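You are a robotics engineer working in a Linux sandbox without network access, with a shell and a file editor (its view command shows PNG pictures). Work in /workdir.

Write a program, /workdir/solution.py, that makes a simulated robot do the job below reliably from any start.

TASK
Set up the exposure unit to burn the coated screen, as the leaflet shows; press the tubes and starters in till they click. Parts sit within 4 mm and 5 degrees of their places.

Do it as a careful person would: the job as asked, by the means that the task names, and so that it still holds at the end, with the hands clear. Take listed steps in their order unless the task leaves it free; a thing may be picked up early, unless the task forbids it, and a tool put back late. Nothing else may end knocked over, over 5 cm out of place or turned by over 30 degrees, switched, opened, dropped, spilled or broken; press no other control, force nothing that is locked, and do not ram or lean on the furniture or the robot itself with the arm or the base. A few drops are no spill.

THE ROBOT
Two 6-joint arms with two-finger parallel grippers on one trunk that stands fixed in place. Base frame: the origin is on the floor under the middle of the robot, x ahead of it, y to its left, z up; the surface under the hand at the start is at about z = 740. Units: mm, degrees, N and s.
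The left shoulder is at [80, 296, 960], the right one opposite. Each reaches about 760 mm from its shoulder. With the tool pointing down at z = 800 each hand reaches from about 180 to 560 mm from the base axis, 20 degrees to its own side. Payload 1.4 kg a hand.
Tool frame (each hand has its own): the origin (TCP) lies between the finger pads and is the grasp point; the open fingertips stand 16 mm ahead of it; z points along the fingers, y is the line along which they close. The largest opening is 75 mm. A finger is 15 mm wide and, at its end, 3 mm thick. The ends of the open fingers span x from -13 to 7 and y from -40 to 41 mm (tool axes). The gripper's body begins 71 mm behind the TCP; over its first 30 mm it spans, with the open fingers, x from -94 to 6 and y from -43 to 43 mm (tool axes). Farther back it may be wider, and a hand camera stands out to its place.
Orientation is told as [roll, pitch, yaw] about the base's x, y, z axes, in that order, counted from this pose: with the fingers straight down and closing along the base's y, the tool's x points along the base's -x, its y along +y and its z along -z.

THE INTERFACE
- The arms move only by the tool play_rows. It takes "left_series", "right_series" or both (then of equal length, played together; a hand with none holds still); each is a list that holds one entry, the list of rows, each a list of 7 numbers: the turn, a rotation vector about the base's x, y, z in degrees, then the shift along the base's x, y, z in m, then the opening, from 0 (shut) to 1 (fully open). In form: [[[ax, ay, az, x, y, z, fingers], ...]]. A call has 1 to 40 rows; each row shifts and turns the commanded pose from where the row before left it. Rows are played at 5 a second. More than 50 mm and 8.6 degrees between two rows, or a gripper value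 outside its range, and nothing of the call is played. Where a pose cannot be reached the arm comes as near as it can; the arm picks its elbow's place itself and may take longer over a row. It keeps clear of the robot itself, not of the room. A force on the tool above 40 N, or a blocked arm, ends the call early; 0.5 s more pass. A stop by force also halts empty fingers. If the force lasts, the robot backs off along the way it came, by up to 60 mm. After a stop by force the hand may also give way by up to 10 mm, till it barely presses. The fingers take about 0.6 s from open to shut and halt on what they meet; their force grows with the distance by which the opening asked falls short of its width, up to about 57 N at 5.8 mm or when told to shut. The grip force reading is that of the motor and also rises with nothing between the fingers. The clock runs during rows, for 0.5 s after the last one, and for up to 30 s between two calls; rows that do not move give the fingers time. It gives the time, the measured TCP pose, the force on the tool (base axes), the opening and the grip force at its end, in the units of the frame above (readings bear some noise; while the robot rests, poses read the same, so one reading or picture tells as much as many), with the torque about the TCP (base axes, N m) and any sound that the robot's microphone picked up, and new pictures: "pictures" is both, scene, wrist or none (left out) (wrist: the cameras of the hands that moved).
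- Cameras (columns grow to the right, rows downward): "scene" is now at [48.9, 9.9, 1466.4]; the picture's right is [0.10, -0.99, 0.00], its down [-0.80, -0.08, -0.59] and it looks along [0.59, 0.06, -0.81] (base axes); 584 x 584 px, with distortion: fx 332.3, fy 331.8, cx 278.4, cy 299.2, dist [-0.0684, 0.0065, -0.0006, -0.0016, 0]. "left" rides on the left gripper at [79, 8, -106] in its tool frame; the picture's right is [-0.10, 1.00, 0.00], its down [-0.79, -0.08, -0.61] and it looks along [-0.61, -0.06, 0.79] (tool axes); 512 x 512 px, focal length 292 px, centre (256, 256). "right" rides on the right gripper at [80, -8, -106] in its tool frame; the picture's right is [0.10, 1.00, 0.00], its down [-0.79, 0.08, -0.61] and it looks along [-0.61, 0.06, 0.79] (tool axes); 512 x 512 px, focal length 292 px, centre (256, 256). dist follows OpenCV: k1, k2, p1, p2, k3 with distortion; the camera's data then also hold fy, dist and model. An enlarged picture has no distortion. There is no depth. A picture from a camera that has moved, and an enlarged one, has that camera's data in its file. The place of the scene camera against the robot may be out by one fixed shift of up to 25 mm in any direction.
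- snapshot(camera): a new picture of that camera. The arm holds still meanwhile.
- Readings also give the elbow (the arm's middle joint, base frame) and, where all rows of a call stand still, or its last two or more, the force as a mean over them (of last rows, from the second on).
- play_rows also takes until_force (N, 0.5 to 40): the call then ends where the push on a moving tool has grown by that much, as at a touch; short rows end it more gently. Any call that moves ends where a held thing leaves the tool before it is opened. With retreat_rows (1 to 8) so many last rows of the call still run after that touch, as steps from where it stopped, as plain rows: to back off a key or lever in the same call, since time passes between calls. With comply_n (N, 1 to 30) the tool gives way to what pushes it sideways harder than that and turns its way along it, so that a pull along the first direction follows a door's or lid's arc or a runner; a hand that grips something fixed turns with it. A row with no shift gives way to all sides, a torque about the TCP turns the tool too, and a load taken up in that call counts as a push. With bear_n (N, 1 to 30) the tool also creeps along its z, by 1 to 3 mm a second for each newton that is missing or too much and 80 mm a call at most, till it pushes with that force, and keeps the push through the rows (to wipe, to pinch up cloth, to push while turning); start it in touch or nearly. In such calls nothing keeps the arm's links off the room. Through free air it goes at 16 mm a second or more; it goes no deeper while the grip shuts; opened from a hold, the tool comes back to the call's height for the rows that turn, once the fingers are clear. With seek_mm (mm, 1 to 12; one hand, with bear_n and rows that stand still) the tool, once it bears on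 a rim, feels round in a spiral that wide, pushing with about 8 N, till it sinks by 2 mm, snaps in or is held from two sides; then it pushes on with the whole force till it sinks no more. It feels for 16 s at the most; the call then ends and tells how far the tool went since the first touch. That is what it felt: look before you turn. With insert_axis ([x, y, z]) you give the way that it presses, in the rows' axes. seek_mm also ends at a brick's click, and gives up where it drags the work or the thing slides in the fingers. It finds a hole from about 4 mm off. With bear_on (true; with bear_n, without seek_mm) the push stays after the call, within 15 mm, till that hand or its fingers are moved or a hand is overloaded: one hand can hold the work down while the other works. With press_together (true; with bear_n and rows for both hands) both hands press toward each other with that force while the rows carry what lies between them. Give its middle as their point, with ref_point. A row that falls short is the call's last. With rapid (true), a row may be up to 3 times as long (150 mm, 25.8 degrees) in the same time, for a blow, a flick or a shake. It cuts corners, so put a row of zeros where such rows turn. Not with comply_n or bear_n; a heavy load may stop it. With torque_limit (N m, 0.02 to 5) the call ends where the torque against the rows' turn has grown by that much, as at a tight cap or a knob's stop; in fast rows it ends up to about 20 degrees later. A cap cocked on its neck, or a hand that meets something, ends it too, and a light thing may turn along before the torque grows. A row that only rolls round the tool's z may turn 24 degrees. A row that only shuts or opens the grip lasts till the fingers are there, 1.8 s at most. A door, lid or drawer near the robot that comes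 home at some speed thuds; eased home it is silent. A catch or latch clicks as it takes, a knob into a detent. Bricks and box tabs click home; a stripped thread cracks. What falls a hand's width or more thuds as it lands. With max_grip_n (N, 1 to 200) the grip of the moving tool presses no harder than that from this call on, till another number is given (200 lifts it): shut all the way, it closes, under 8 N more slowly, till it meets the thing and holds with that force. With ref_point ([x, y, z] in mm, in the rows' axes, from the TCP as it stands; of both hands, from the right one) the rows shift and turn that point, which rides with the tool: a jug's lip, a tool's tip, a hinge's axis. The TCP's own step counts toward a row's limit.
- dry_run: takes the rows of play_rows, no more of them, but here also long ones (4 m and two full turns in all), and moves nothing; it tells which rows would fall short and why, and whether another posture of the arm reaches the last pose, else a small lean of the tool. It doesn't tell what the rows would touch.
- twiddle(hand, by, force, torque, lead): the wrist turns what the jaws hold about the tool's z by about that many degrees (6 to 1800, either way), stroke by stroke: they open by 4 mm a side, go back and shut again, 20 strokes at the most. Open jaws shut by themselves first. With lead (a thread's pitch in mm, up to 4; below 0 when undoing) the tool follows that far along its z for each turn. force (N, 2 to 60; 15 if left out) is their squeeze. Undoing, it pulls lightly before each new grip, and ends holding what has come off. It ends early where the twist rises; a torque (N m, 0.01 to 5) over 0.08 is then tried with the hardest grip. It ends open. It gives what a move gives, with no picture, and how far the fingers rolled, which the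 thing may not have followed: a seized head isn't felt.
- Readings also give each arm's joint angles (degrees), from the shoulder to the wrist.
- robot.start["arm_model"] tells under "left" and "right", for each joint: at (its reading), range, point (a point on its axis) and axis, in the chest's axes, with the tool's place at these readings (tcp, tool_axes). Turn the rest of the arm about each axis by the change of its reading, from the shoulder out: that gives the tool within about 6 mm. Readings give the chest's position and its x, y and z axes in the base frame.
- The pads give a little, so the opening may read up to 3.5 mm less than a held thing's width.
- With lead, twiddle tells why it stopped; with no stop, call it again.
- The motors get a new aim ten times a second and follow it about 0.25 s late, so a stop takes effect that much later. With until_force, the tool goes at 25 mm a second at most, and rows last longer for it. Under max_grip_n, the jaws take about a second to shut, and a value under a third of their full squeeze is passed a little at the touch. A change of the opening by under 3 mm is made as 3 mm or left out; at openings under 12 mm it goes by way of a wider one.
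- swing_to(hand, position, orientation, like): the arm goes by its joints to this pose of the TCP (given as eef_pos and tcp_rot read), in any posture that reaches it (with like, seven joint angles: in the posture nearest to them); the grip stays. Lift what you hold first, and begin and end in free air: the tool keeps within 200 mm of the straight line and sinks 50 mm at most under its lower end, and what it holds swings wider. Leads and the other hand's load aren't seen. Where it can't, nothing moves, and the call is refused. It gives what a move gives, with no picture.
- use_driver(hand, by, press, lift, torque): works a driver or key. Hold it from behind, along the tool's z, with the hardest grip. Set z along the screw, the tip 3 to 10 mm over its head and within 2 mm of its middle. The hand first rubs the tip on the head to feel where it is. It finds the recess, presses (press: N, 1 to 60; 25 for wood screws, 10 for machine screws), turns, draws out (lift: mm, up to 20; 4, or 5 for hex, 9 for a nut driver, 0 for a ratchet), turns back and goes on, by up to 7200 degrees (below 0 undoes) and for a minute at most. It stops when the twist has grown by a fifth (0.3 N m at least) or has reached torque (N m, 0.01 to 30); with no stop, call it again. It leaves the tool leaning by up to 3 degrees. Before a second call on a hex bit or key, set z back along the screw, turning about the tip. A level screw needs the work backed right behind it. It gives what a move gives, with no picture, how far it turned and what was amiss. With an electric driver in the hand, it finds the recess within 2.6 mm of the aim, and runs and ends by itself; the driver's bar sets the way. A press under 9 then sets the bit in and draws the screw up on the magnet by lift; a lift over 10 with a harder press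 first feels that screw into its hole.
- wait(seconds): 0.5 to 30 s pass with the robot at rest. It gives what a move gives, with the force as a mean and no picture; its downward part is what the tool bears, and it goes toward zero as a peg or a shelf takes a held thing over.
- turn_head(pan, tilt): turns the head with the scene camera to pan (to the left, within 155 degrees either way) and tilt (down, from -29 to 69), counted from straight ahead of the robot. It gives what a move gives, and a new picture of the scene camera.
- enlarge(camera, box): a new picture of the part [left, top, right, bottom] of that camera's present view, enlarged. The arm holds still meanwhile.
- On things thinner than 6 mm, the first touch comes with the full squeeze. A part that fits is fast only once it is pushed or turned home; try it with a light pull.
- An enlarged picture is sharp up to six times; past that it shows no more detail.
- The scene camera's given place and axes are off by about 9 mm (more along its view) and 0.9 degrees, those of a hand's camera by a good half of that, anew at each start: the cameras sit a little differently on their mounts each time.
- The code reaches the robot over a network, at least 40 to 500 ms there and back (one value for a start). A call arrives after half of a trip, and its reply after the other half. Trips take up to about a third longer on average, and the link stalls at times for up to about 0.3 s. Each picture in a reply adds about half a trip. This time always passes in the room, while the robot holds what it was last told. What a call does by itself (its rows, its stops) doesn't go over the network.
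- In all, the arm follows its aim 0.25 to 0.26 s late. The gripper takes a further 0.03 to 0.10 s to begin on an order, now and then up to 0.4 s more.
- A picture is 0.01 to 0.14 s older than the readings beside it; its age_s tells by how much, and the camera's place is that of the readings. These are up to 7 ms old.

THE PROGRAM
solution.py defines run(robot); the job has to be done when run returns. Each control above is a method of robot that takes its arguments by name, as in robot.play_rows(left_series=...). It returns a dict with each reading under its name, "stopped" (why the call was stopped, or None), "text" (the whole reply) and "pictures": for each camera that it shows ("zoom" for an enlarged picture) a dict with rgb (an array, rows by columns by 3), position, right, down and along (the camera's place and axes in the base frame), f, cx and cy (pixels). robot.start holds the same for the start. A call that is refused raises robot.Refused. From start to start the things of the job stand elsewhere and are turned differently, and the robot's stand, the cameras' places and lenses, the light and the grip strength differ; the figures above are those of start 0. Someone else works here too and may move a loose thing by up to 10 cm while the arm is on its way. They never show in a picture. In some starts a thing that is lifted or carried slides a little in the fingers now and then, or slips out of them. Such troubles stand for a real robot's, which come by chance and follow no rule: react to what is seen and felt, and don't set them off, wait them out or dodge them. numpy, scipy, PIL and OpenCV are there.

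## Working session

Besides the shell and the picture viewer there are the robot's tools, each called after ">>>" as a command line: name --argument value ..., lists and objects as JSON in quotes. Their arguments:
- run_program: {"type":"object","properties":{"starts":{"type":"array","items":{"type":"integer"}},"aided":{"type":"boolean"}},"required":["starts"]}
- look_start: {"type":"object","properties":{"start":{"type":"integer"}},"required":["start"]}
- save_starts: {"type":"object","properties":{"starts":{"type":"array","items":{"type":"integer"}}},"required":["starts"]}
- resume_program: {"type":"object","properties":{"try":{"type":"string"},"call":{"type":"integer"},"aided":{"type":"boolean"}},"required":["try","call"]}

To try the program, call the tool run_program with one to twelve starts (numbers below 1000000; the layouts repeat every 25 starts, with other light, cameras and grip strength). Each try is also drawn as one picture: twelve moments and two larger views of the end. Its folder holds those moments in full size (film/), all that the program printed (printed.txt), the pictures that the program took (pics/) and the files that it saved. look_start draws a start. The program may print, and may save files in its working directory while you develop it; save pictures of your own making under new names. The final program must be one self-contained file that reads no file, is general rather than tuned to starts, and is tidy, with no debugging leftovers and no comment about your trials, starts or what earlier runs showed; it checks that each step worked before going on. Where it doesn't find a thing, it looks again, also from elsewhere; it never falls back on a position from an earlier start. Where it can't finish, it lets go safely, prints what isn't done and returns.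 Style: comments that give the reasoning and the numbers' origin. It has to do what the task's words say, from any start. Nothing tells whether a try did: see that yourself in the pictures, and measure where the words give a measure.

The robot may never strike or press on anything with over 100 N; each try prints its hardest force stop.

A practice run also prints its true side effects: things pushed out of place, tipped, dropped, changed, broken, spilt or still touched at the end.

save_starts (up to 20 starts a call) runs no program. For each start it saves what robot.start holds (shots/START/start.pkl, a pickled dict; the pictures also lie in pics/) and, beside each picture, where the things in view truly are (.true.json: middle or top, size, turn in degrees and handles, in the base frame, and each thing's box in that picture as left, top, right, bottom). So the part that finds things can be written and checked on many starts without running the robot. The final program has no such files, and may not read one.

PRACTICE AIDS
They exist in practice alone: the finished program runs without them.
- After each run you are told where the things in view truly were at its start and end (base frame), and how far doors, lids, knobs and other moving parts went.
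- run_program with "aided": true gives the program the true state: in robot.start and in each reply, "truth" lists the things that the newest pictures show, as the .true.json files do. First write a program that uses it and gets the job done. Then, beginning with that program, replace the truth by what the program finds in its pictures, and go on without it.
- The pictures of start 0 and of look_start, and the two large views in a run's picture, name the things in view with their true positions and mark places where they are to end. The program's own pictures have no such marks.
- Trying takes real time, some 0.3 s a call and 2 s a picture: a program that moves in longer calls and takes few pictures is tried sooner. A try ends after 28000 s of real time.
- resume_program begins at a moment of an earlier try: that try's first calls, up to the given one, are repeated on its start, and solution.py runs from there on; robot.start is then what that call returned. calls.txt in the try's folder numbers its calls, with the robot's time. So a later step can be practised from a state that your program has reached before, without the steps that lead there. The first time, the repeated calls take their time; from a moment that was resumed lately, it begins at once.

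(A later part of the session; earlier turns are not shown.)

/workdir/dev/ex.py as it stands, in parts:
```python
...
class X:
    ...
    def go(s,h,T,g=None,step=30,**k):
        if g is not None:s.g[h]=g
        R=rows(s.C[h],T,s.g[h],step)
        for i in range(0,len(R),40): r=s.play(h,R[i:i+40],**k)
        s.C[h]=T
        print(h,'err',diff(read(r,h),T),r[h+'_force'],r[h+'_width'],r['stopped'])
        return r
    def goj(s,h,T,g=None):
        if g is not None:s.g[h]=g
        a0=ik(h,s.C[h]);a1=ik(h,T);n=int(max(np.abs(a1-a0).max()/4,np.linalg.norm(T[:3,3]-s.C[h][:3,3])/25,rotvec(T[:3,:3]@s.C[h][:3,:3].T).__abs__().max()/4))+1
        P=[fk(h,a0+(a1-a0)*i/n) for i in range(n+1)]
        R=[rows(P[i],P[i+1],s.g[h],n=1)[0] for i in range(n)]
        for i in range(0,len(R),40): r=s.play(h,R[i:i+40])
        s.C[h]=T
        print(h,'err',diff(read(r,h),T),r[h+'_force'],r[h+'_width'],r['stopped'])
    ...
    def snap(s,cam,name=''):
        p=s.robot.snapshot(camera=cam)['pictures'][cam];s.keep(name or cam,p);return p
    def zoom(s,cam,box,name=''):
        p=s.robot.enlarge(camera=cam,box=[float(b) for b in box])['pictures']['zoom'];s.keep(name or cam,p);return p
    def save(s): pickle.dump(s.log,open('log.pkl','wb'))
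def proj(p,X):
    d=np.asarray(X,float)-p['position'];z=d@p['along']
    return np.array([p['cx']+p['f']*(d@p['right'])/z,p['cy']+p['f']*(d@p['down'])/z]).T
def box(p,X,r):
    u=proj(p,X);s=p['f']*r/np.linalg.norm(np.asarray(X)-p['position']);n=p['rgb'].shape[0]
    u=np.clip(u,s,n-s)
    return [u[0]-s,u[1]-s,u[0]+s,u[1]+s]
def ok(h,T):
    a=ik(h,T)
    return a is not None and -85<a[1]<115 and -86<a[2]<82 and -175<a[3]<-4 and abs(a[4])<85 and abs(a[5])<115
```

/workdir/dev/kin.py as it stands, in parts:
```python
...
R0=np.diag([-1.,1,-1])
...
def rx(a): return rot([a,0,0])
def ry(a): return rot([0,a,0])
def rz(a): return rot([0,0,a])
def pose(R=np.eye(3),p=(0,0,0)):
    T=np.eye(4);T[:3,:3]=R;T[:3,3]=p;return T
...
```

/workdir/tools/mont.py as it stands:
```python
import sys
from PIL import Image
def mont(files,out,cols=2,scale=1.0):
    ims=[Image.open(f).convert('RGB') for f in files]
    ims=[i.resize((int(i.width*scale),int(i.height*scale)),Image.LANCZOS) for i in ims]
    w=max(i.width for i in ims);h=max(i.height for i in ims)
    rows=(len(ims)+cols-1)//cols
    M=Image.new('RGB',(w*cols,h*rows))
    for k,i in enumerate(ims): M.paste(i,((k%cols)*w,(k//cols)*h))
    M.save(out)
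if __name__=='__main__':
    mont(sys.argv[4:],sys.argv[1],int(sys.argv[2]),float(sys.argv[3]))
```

View /workdir/v/a.png

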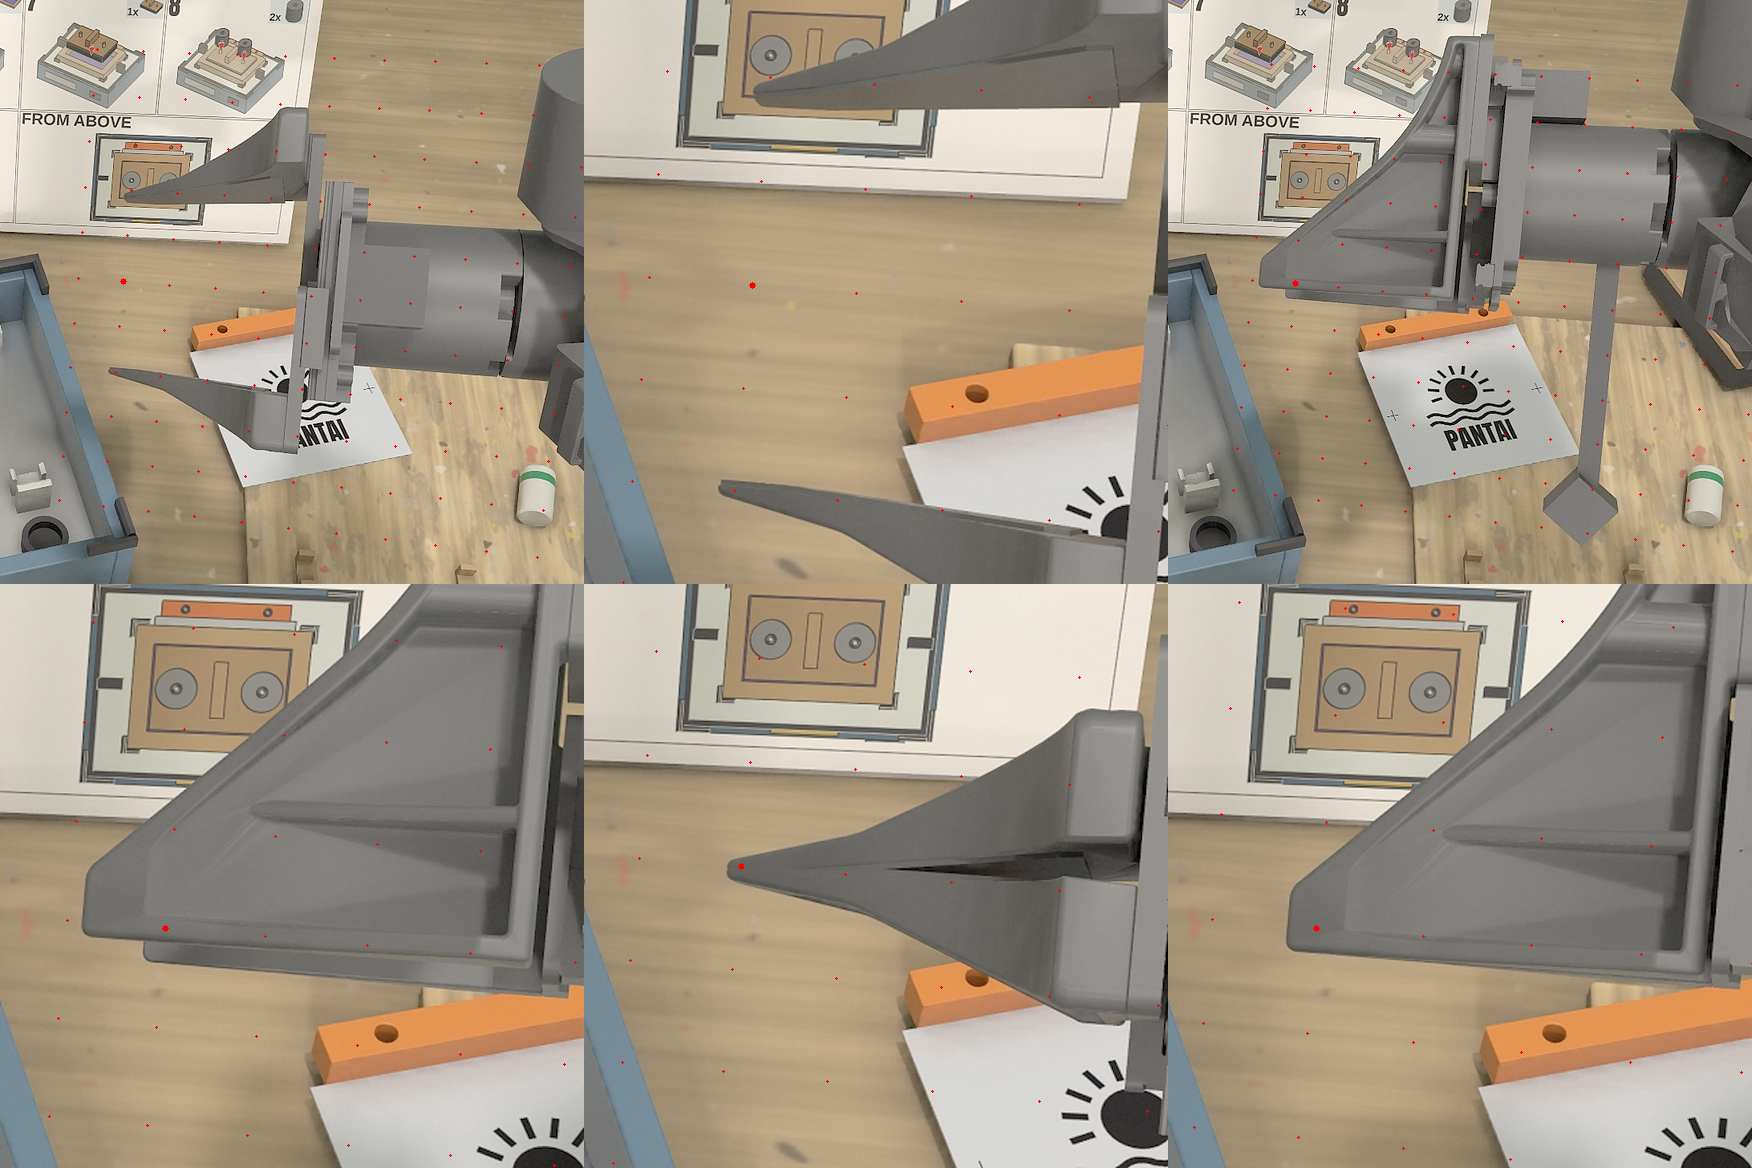

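```bash
cd /workdir; cat > solution.py <<'EOF'
import sys
sys.path.insert(0,'/workdir/dev')
from ex import *
def run(robot):
    x=X(robot)
    tr={}
    for t in robot.start['truth']: tr.setdefault(t['name'].split()[-1],[]).append(t)
    pickle.dump(robot.start['truth'],open('truth.pkl','wb'))
    def views(h,name,c,rad,dist,n):
        c=np.array(c,float);cand=[]
        for yaw in range(-180,180,15):
            for tilt in (-15,0,15,30,45):
              for roll in (-20,0,20):
                R=rz(yaw)@rx(roll)@ry(tilt)@R0
                d=R@ry(-16)@[0,0,1]
                cam=c-d*dist
                T=pose(R,cam-R@[79,0,-106])
                low=min((T@[*q,1])[2] for q in((0,40,16),(0,-40,16),(-97,70,-55),(-97,-70,-55),(90,0,-98)))
                if ok(h,T) and low>825 and T[0,3]<640 and (T@[-97,0,-55,1])[0]<690: cand.append((d,T))
        if not cand: print('none',name);return
        ch=[min(cand,key=lambda e:e[0][2])]
        while len(ch)<n: ch.append(max(cand,key=lambda e:min(np.linalg.norm(e[0]-f[0]) for f in ch)))
        for d,T in ch:
            U=x.C[h].copy();U[2,3]=max(U[2,3],930)
            if ok(h,U): x.go(h,U)
            U=T.copy();U[2,3]=max(U[2,3],930)
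            if ok(h,U): x.goj(h,U)
            x.goj(h,T)
            p=x.snap(h,name+'_full')
            x.zoom(h,box(p,c,rad),name)
    c=np.array(tr['case'][0]['centre']);Rc=rz(tr['case'][0]['yaw'])
    views('left','case',c,140,270,5)
    views('left','socket',c+Rc@[70,0,-10],70,200,4)
    views('left','clip',c+Rc@[-80,0,-10],70,200,3)
    views('left','plate',tr['plate'][0]['centre'],130,250,5)
    views('left','screen',tr['screen'][0]['centre'],95,230,4)
    views('left','weight',tr['weight'][0]['centre'],35,200,3)
    x.goj('left',pose(R0,(220,450,1000)))
    views('right','film',tr['positive'][0]['centre'],85,220,4)
    views('right','pad',tr['pad'][0]['centre'],75,230,4)
    views('right','tube',tr['tube'][0]['centre'],80,210,3)
    views('right','starter',tr['starter'][2]['centre'],28,200,3)
    x.save()
    x.goj('right',pose(R0,(220,-450,1000)))
    # is the case loose?
    P=c+Rc@[0,-85,20];R=Rc@rz(180)@R0
    x.goj('left',pose(R,P+[0,0,100]),.6);x.go('left',pose(R,P),step=10)
    x.go('left',pose(R,P),0);x.go('left',pose(R,P),0)
    r=x.go('left',pose(rz(-25)@R,P+[-40,-40,0]),step=5,max_grip_n=30);print(r['text'])
    r=x.go('left',pose(rz(-45)@R,P+[-60,-80,0]),step=5)
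    x.go('left',x.C['left'],.6);x.go('left',x.C['left'],.6)
    x.go('left',pose(R,P+[-100,100,150]))
EOF
```

```text
(no output)
```

>>> run_program --starts '[0]' --aided true

```text
start 0: the program ran to its end; ended at 379 s after 200 calls; force stops 1, the hardest at 40 N; side effects: none; picture: runs/007_start0/film.png
truly, at the start (base frame, mm): exposure case middle [482.0, 80.0, 772.0], turned -161.0 degrees; glass plate middle [542.0, 378.0, 764.0], turned -81.0 degrees; film positive middle [558.0, -153.0, 755.0], turned -71.0 degrees; coated screen middle [361.0, 467.0, 759.0], turned -94.0 degrees; pressure pad middle [647.0, -349.0, 771.0], turned -160.0 degrees; steel weight middle [377.0, 355.0, 767.0], turned 18.0 degrees; steel weight middle [309.0, 309.0, 767.0], turned -22.0 degrees; lamp tube middle [324.0, -205.0, 761.0], turned -89.0 degrees; lamp starter middle [303.0, -395.0, 759.0], turned -23.0 degrees; lamp tube middle [372.0, -204.0, 761.0], turned -89.0 degrees; lamp starter middle [403.0, -432.0, 755.0], turned -117.0 degrees; lamp tube middle [328.0, -304.0, 757.0], turned 176.0 degrees; lamp starter middle [488.0, -304.0, 759.0], turned -102.0 degrees; lamp board middle [465.0, -268.0, 750.0], turned -89.0 degrees; glass board middle [457.0, 415.0, 744.0], turned -94.0 degrees; folded teal t-shirt middle [505.0, -679.0, 792.0], turned -90.0 degrees
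truly, at the end (base frame, mm): exposure case middle [475.0, 63.0, 772.0], turned -162.0 degrees; glass plate middle [542.0, 378.0, 764.0], turned -81.0 degrees; film positive middle [558.0, -153.0, 755.0], turned -71.0 degrees; coated screen middle [361.0, 467.0, 759.0], turned -94.0 degrees; pressure pad middle [647.0, -349.0, 771.0], turned -160.0 degrees; steel weight middle [377.0, 355.0, 767.0], turned 18.0 degrees; steel weight middle [309.0, 309.0, 767.0], turned -22.0 degrees; lamp tube middle [324.0, -205.0, 761.0], turned -89.0 degrees; lamp starter middle [303.0, -395.0, 759.0], turned -23.0 degrees; lamp tube middle [372.0, -204.0, 761.0], turned -89.0 degrees; lamp starter middle [403.0, -432.0, 755.0], turned -117.0 degrees; lamp tube middle [328.0, -304.0, 757.0], turned 176.0 degrees; lamp starter middle [488.0, -304.0, 759.0], turned -102.0 degrees; glass board middle [457.0, 415.0, 744.0], turned -94.0 degrees; lamp board middle [465.0, -268.0, 750.0], turned -89.0 degrees; folded teal t-shirt middle [505.0, -679.0, 792.0], turned -90.0 degrees
.4, -2.4] 75.0 None
right err [-0.28 -0.3  -1.3  -0.1   0.5   0.47] [3.8, 0.4, 0.4] 75.0 None
right err [ 1.02  0.4   0.54  0.1  -0.1   0.33] [-0.1, 0.5, 0.6] 75.0 None
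right err [-0.88 -0.2  -3.3  -0.1   0.4   0.37] [0.2, -1.2, -2.7] 75.0 None
right err [-1.26  0.87  0.3  -0.14 -0.04  0.5 ] [-7.4, 1.9, -1.9] 75.0 None
right err [ 1.34  0.67  4.25 -0.19 -0.12  0.6 ] [-4.6, -0.2, 1.2] 75.0 None
right err [-1.26  1.87 -4.3  -0.1   0.63  0.6 ] [-5.5, -0.1, -1.8] 75.0 None
right err [ 0.83 -2.04  0.7  -0.1  -0.17 -0.15] [7.1, -0.8, 2.5] 75.0 None
right err [ 1.23 -0.44  2.21 -0.02 -0.43 -0.  ] [2.5, -0.9, 1.2] 75.0 None
right err [-0.57 -0.64 -5.3  -0.03  0.35 -0.02] [-1.8, 0.1, -2.9] 75.0 None
right err [ 0.29  1.29 -2.5   0.31  0.43  0.45] [2.8, 0.2, 0.5] 75.0 None
right err [ 0.79  1.59  2.61  0.32 -0.29  0.5 ] [1.1, -0.4, 0.9] 75.0 None
right err [ 2.8 -0.3 -1.4 -0.1 -0.1  0.2] [3.1, -1.3, 2.2] 75.0 None
left err [-2.93  1.43 -2.3  -0.07  0.19  0.1 ] [-1.7, 1.6, 0.1] 45.1 None
left err [ 0.27  0.23  1.4  -0.16 -0.16  0.2 ] [-3.4, 0.7, 0.8] 45.1 None
left err [ 1.07 -0.77  0.2  -0.06 -0.44  1.  ] [-0.2, -2.2, 0.6] 12.5 None
left err [ 1.17 -0.77  0.2  -0.05 -0.44  1.1 ] [-0.4, -1.4, 1.5] 12.5 None
left err [35.57 36.33 -1.3   4.67 -6.4   9.85] [7.5, 8.8, 0.5] 19.6 None
t: 373.3
left_eef_pos: [449.9, 156.7, 790.7]
left_tcp_rot: [4.8, -6.3, 3.6]
left_force: [7.5, 8.8, 0.5]
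left_ft_torque: [-0.72, -0.13, 1.3]
left_width: 19.6
left_grasp_force: 31.7
left_joint angles: [20.5, 46.5, 0.0, 82.5, 47.2, 97.0, 24.2]
left_elbow: [257.9, 226.1, 1142.0]
right_eef_pos: [222.2, -450.3, 998.4]
right_tcp_rot: [-0.1, 0.1, 0.2]
right_force: [1.3, -0.2, 0.2]
right_ft_torque: [-0.02, 0.0, -0.06]
right_width: 75.0
right_grasp_force: 0.0
right_joint angles: [-35.9, -3.6, 0.0, 103.9, 79.7, 90.1, -36.1]
right_elbow: [63.1, -302.0, 1223.0]
left joints allow a turn about the tool's z of: [140.0, -100.0]
chest position: [-0.1, 0.2, 960.0]
chest axes: [[1.0, 0.0, -0.0001], [0.0, 1.0, -0.0002], [0.0001, 0.0002, 1.0]]
head pan, tilt: [5.9, 53.9]
left err [51.67 61.13  1.7   6.2  -9.3  21.77] [-5.6, 3.5, 0.8] 23.1 stopped in row 8 (left hand): the force on the tool passed its limit at 40 N (the readings are from after the stop); the commanded pose is now the measured one
left err [50.47 61.13  2.4   5.97 -8.79 19.33] [0.4, 1.2, -0.3] 44.9 None
left err [50.47 61.13  2.4   5.97 -8.79 19.33] [-0.4, -0.1, 0.0] 44.9 None
left err [48.07 58.23  0.1   9.94 -1.45 17.87] [6.4, 0.2, 1.0] 44.9 None
```

```bash
cd /workdir; cat > tools/showlog.py <<'EOF'
import sys,pickle,numpy as np
from PIL import Image,ImageDraw
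L=pickle.load(open(sys.argv[1],'rb'))
cols=int(sys.argv[2]);sc=float(sys.argv[3]);names=sys.argv[4:]
E=[(i,e) for i,e in enumerate(L) if e['name'] in names or str(i) in names]
n=int(512*sc)
M=Image.new('RGB',(n*cols,n*((len(E)+cols-1)//cols)))
for k,(i,e) in enumerate(E):
    im=Image.fromarray((255*(e['pic']['rgb']/255.)**.75).astype(np.uint8)).resize((n,n),Image.LANCZOS)
    ImageDraw.Draw(im).text((3,3),f"{i} {e['name']}",fill=(255,255,0))
    M.paste(im,((k%cols)*n,(k//cols)*n))
M.save('v/a.png')
EOF
python3 tools/showlog.py runs/007_start0/log.pkl 4 0.9 case socket clip
```

```text
(no output)
```

View /workdir/v/a.png

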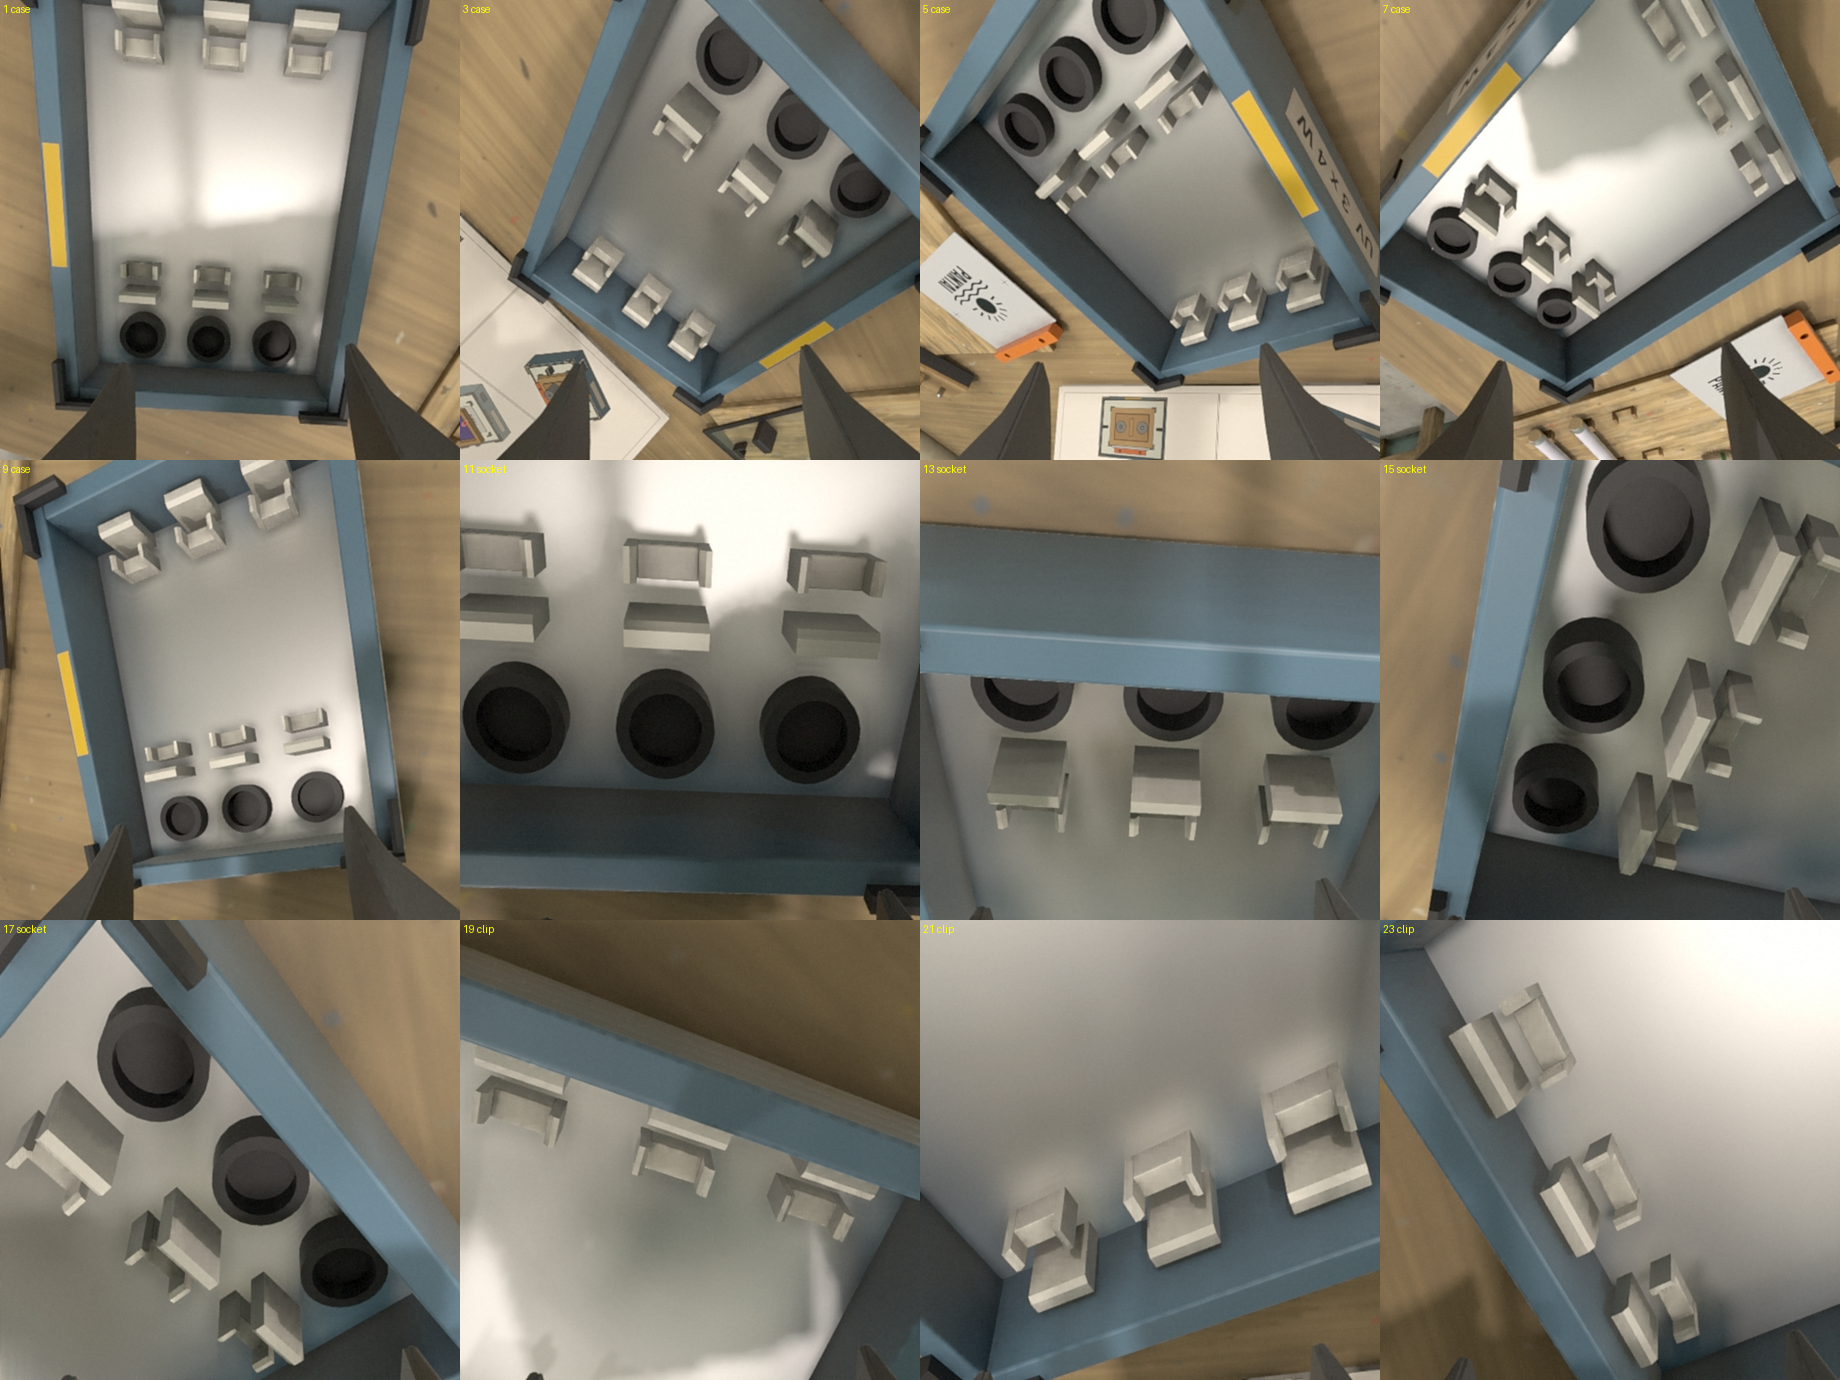

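```bash
cd /workdir; python3 tools/showlog.py runs/007_start0/log.pkl 5 0.72 plate screen weight film pad tube starter
```

```text
(no output)
```

View /workdir/v/a.png

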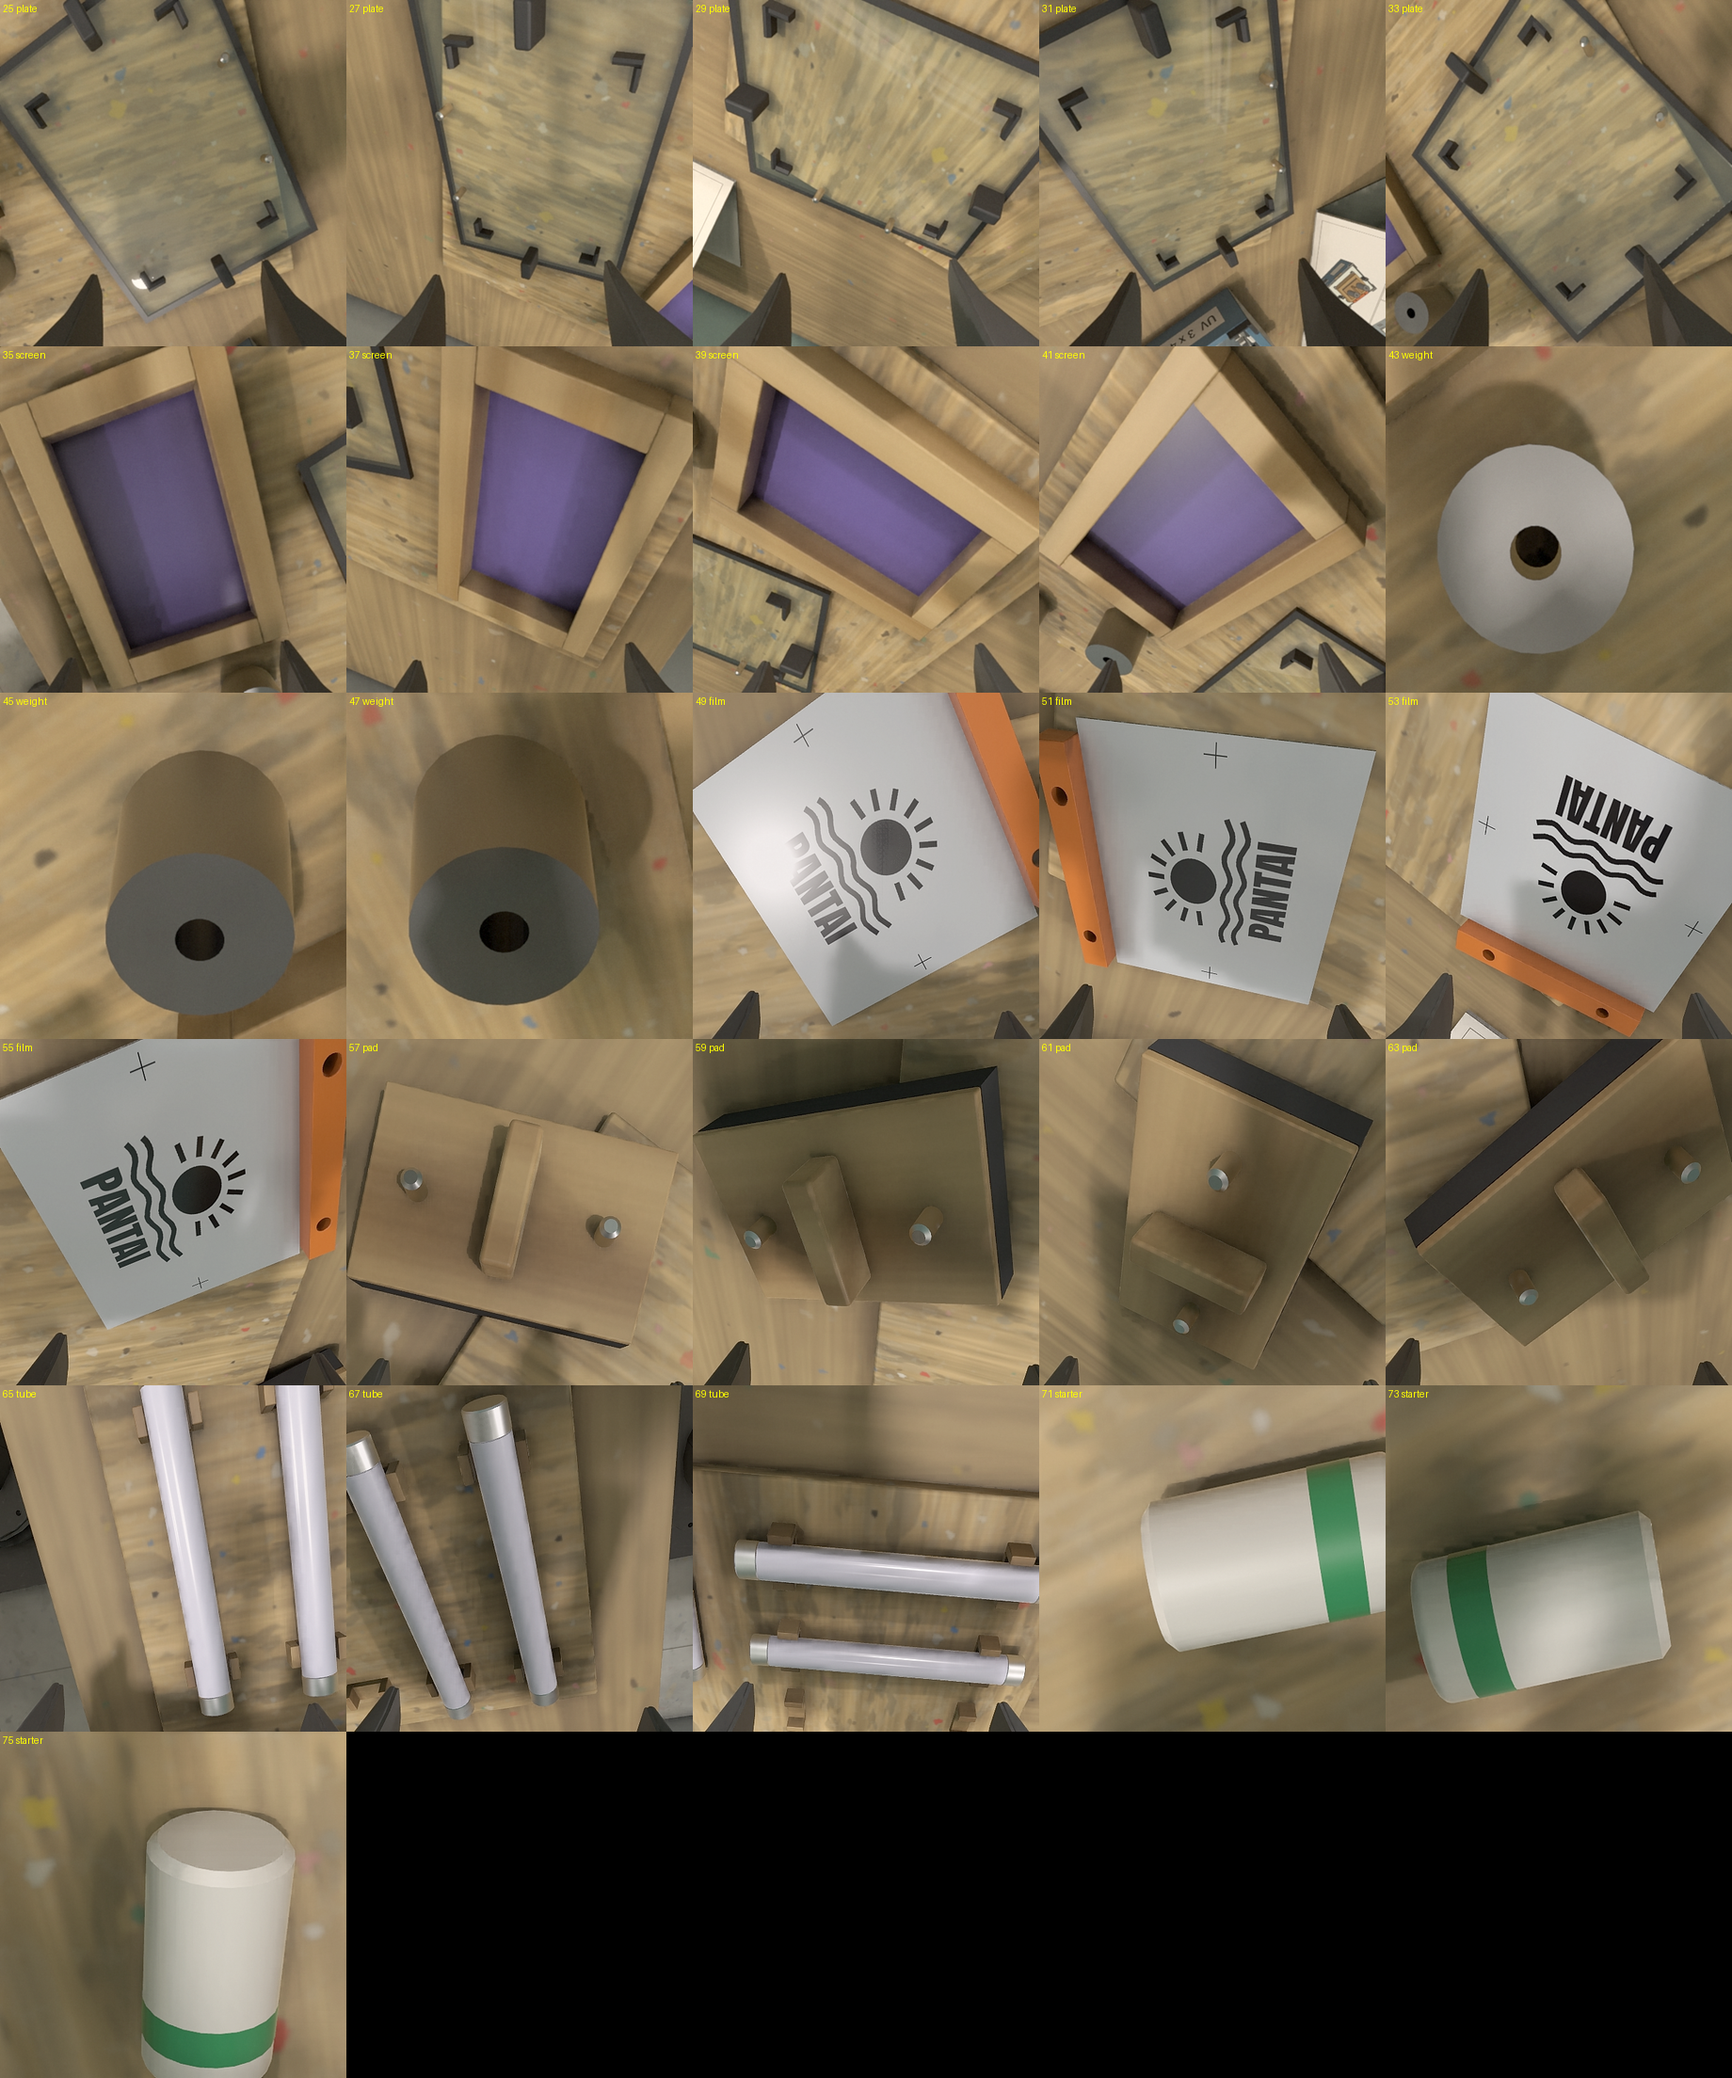

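```bash
cd /workdir
cat > tools/rect.py <<'EOF'
import sys,json;sys.path.insert(0,'/workdir/dev')
from ex import *
import cv2
from PIL import Image
def load(f):
    p={k:(np.array(v) if isinstance(v,list) else v) for k,v in json.load(open(f+'.json')).items()};p['rgb']=np.array(Image.open(f+'.png').convert('RGB'));return p
def rect(p,T,z,w,h,s=3):
    X,Y=np.meshgrid(np.arange(-w*s,w*s)/s,-np.arange(-h*s,h*s)/s)
    P=np.stack([X,Y,np.full_like(X,z)],-1).reshape(-1,3)@T[:3,:3].T+T[:3,3]
    u=proj(p,P).reshape(*X.shape,2).astype(np.float32)
    im=cv2.remap(p['rgb'],u[...,0]-.5,u[...,1]-.5,cv2.INTER_CUBIC);im=(255*(im/255.)**.7).astype(np.uint8)
    for x in range(-w//10*10,w,10):
        for y in range(-h//10*10,h,10):
            cv2.circle(im,(int((x+w)*s),int((h-y)*s)),2 if x%50==0 and y%50==0 else 1,(255,0,0),-1)
    return im
if __name__=='__main__':
    p=load('runs/001_start0/pics/006_zoom');T=pose(rz(-161),(482,80,740))
    Image.fromarray(np.hstack([rect(p,T,57,140,120),rect(p,T,4,140,120)])).save('v/a.png')
EOF
python3 tools/rect.py
```

```text
(no output)
```

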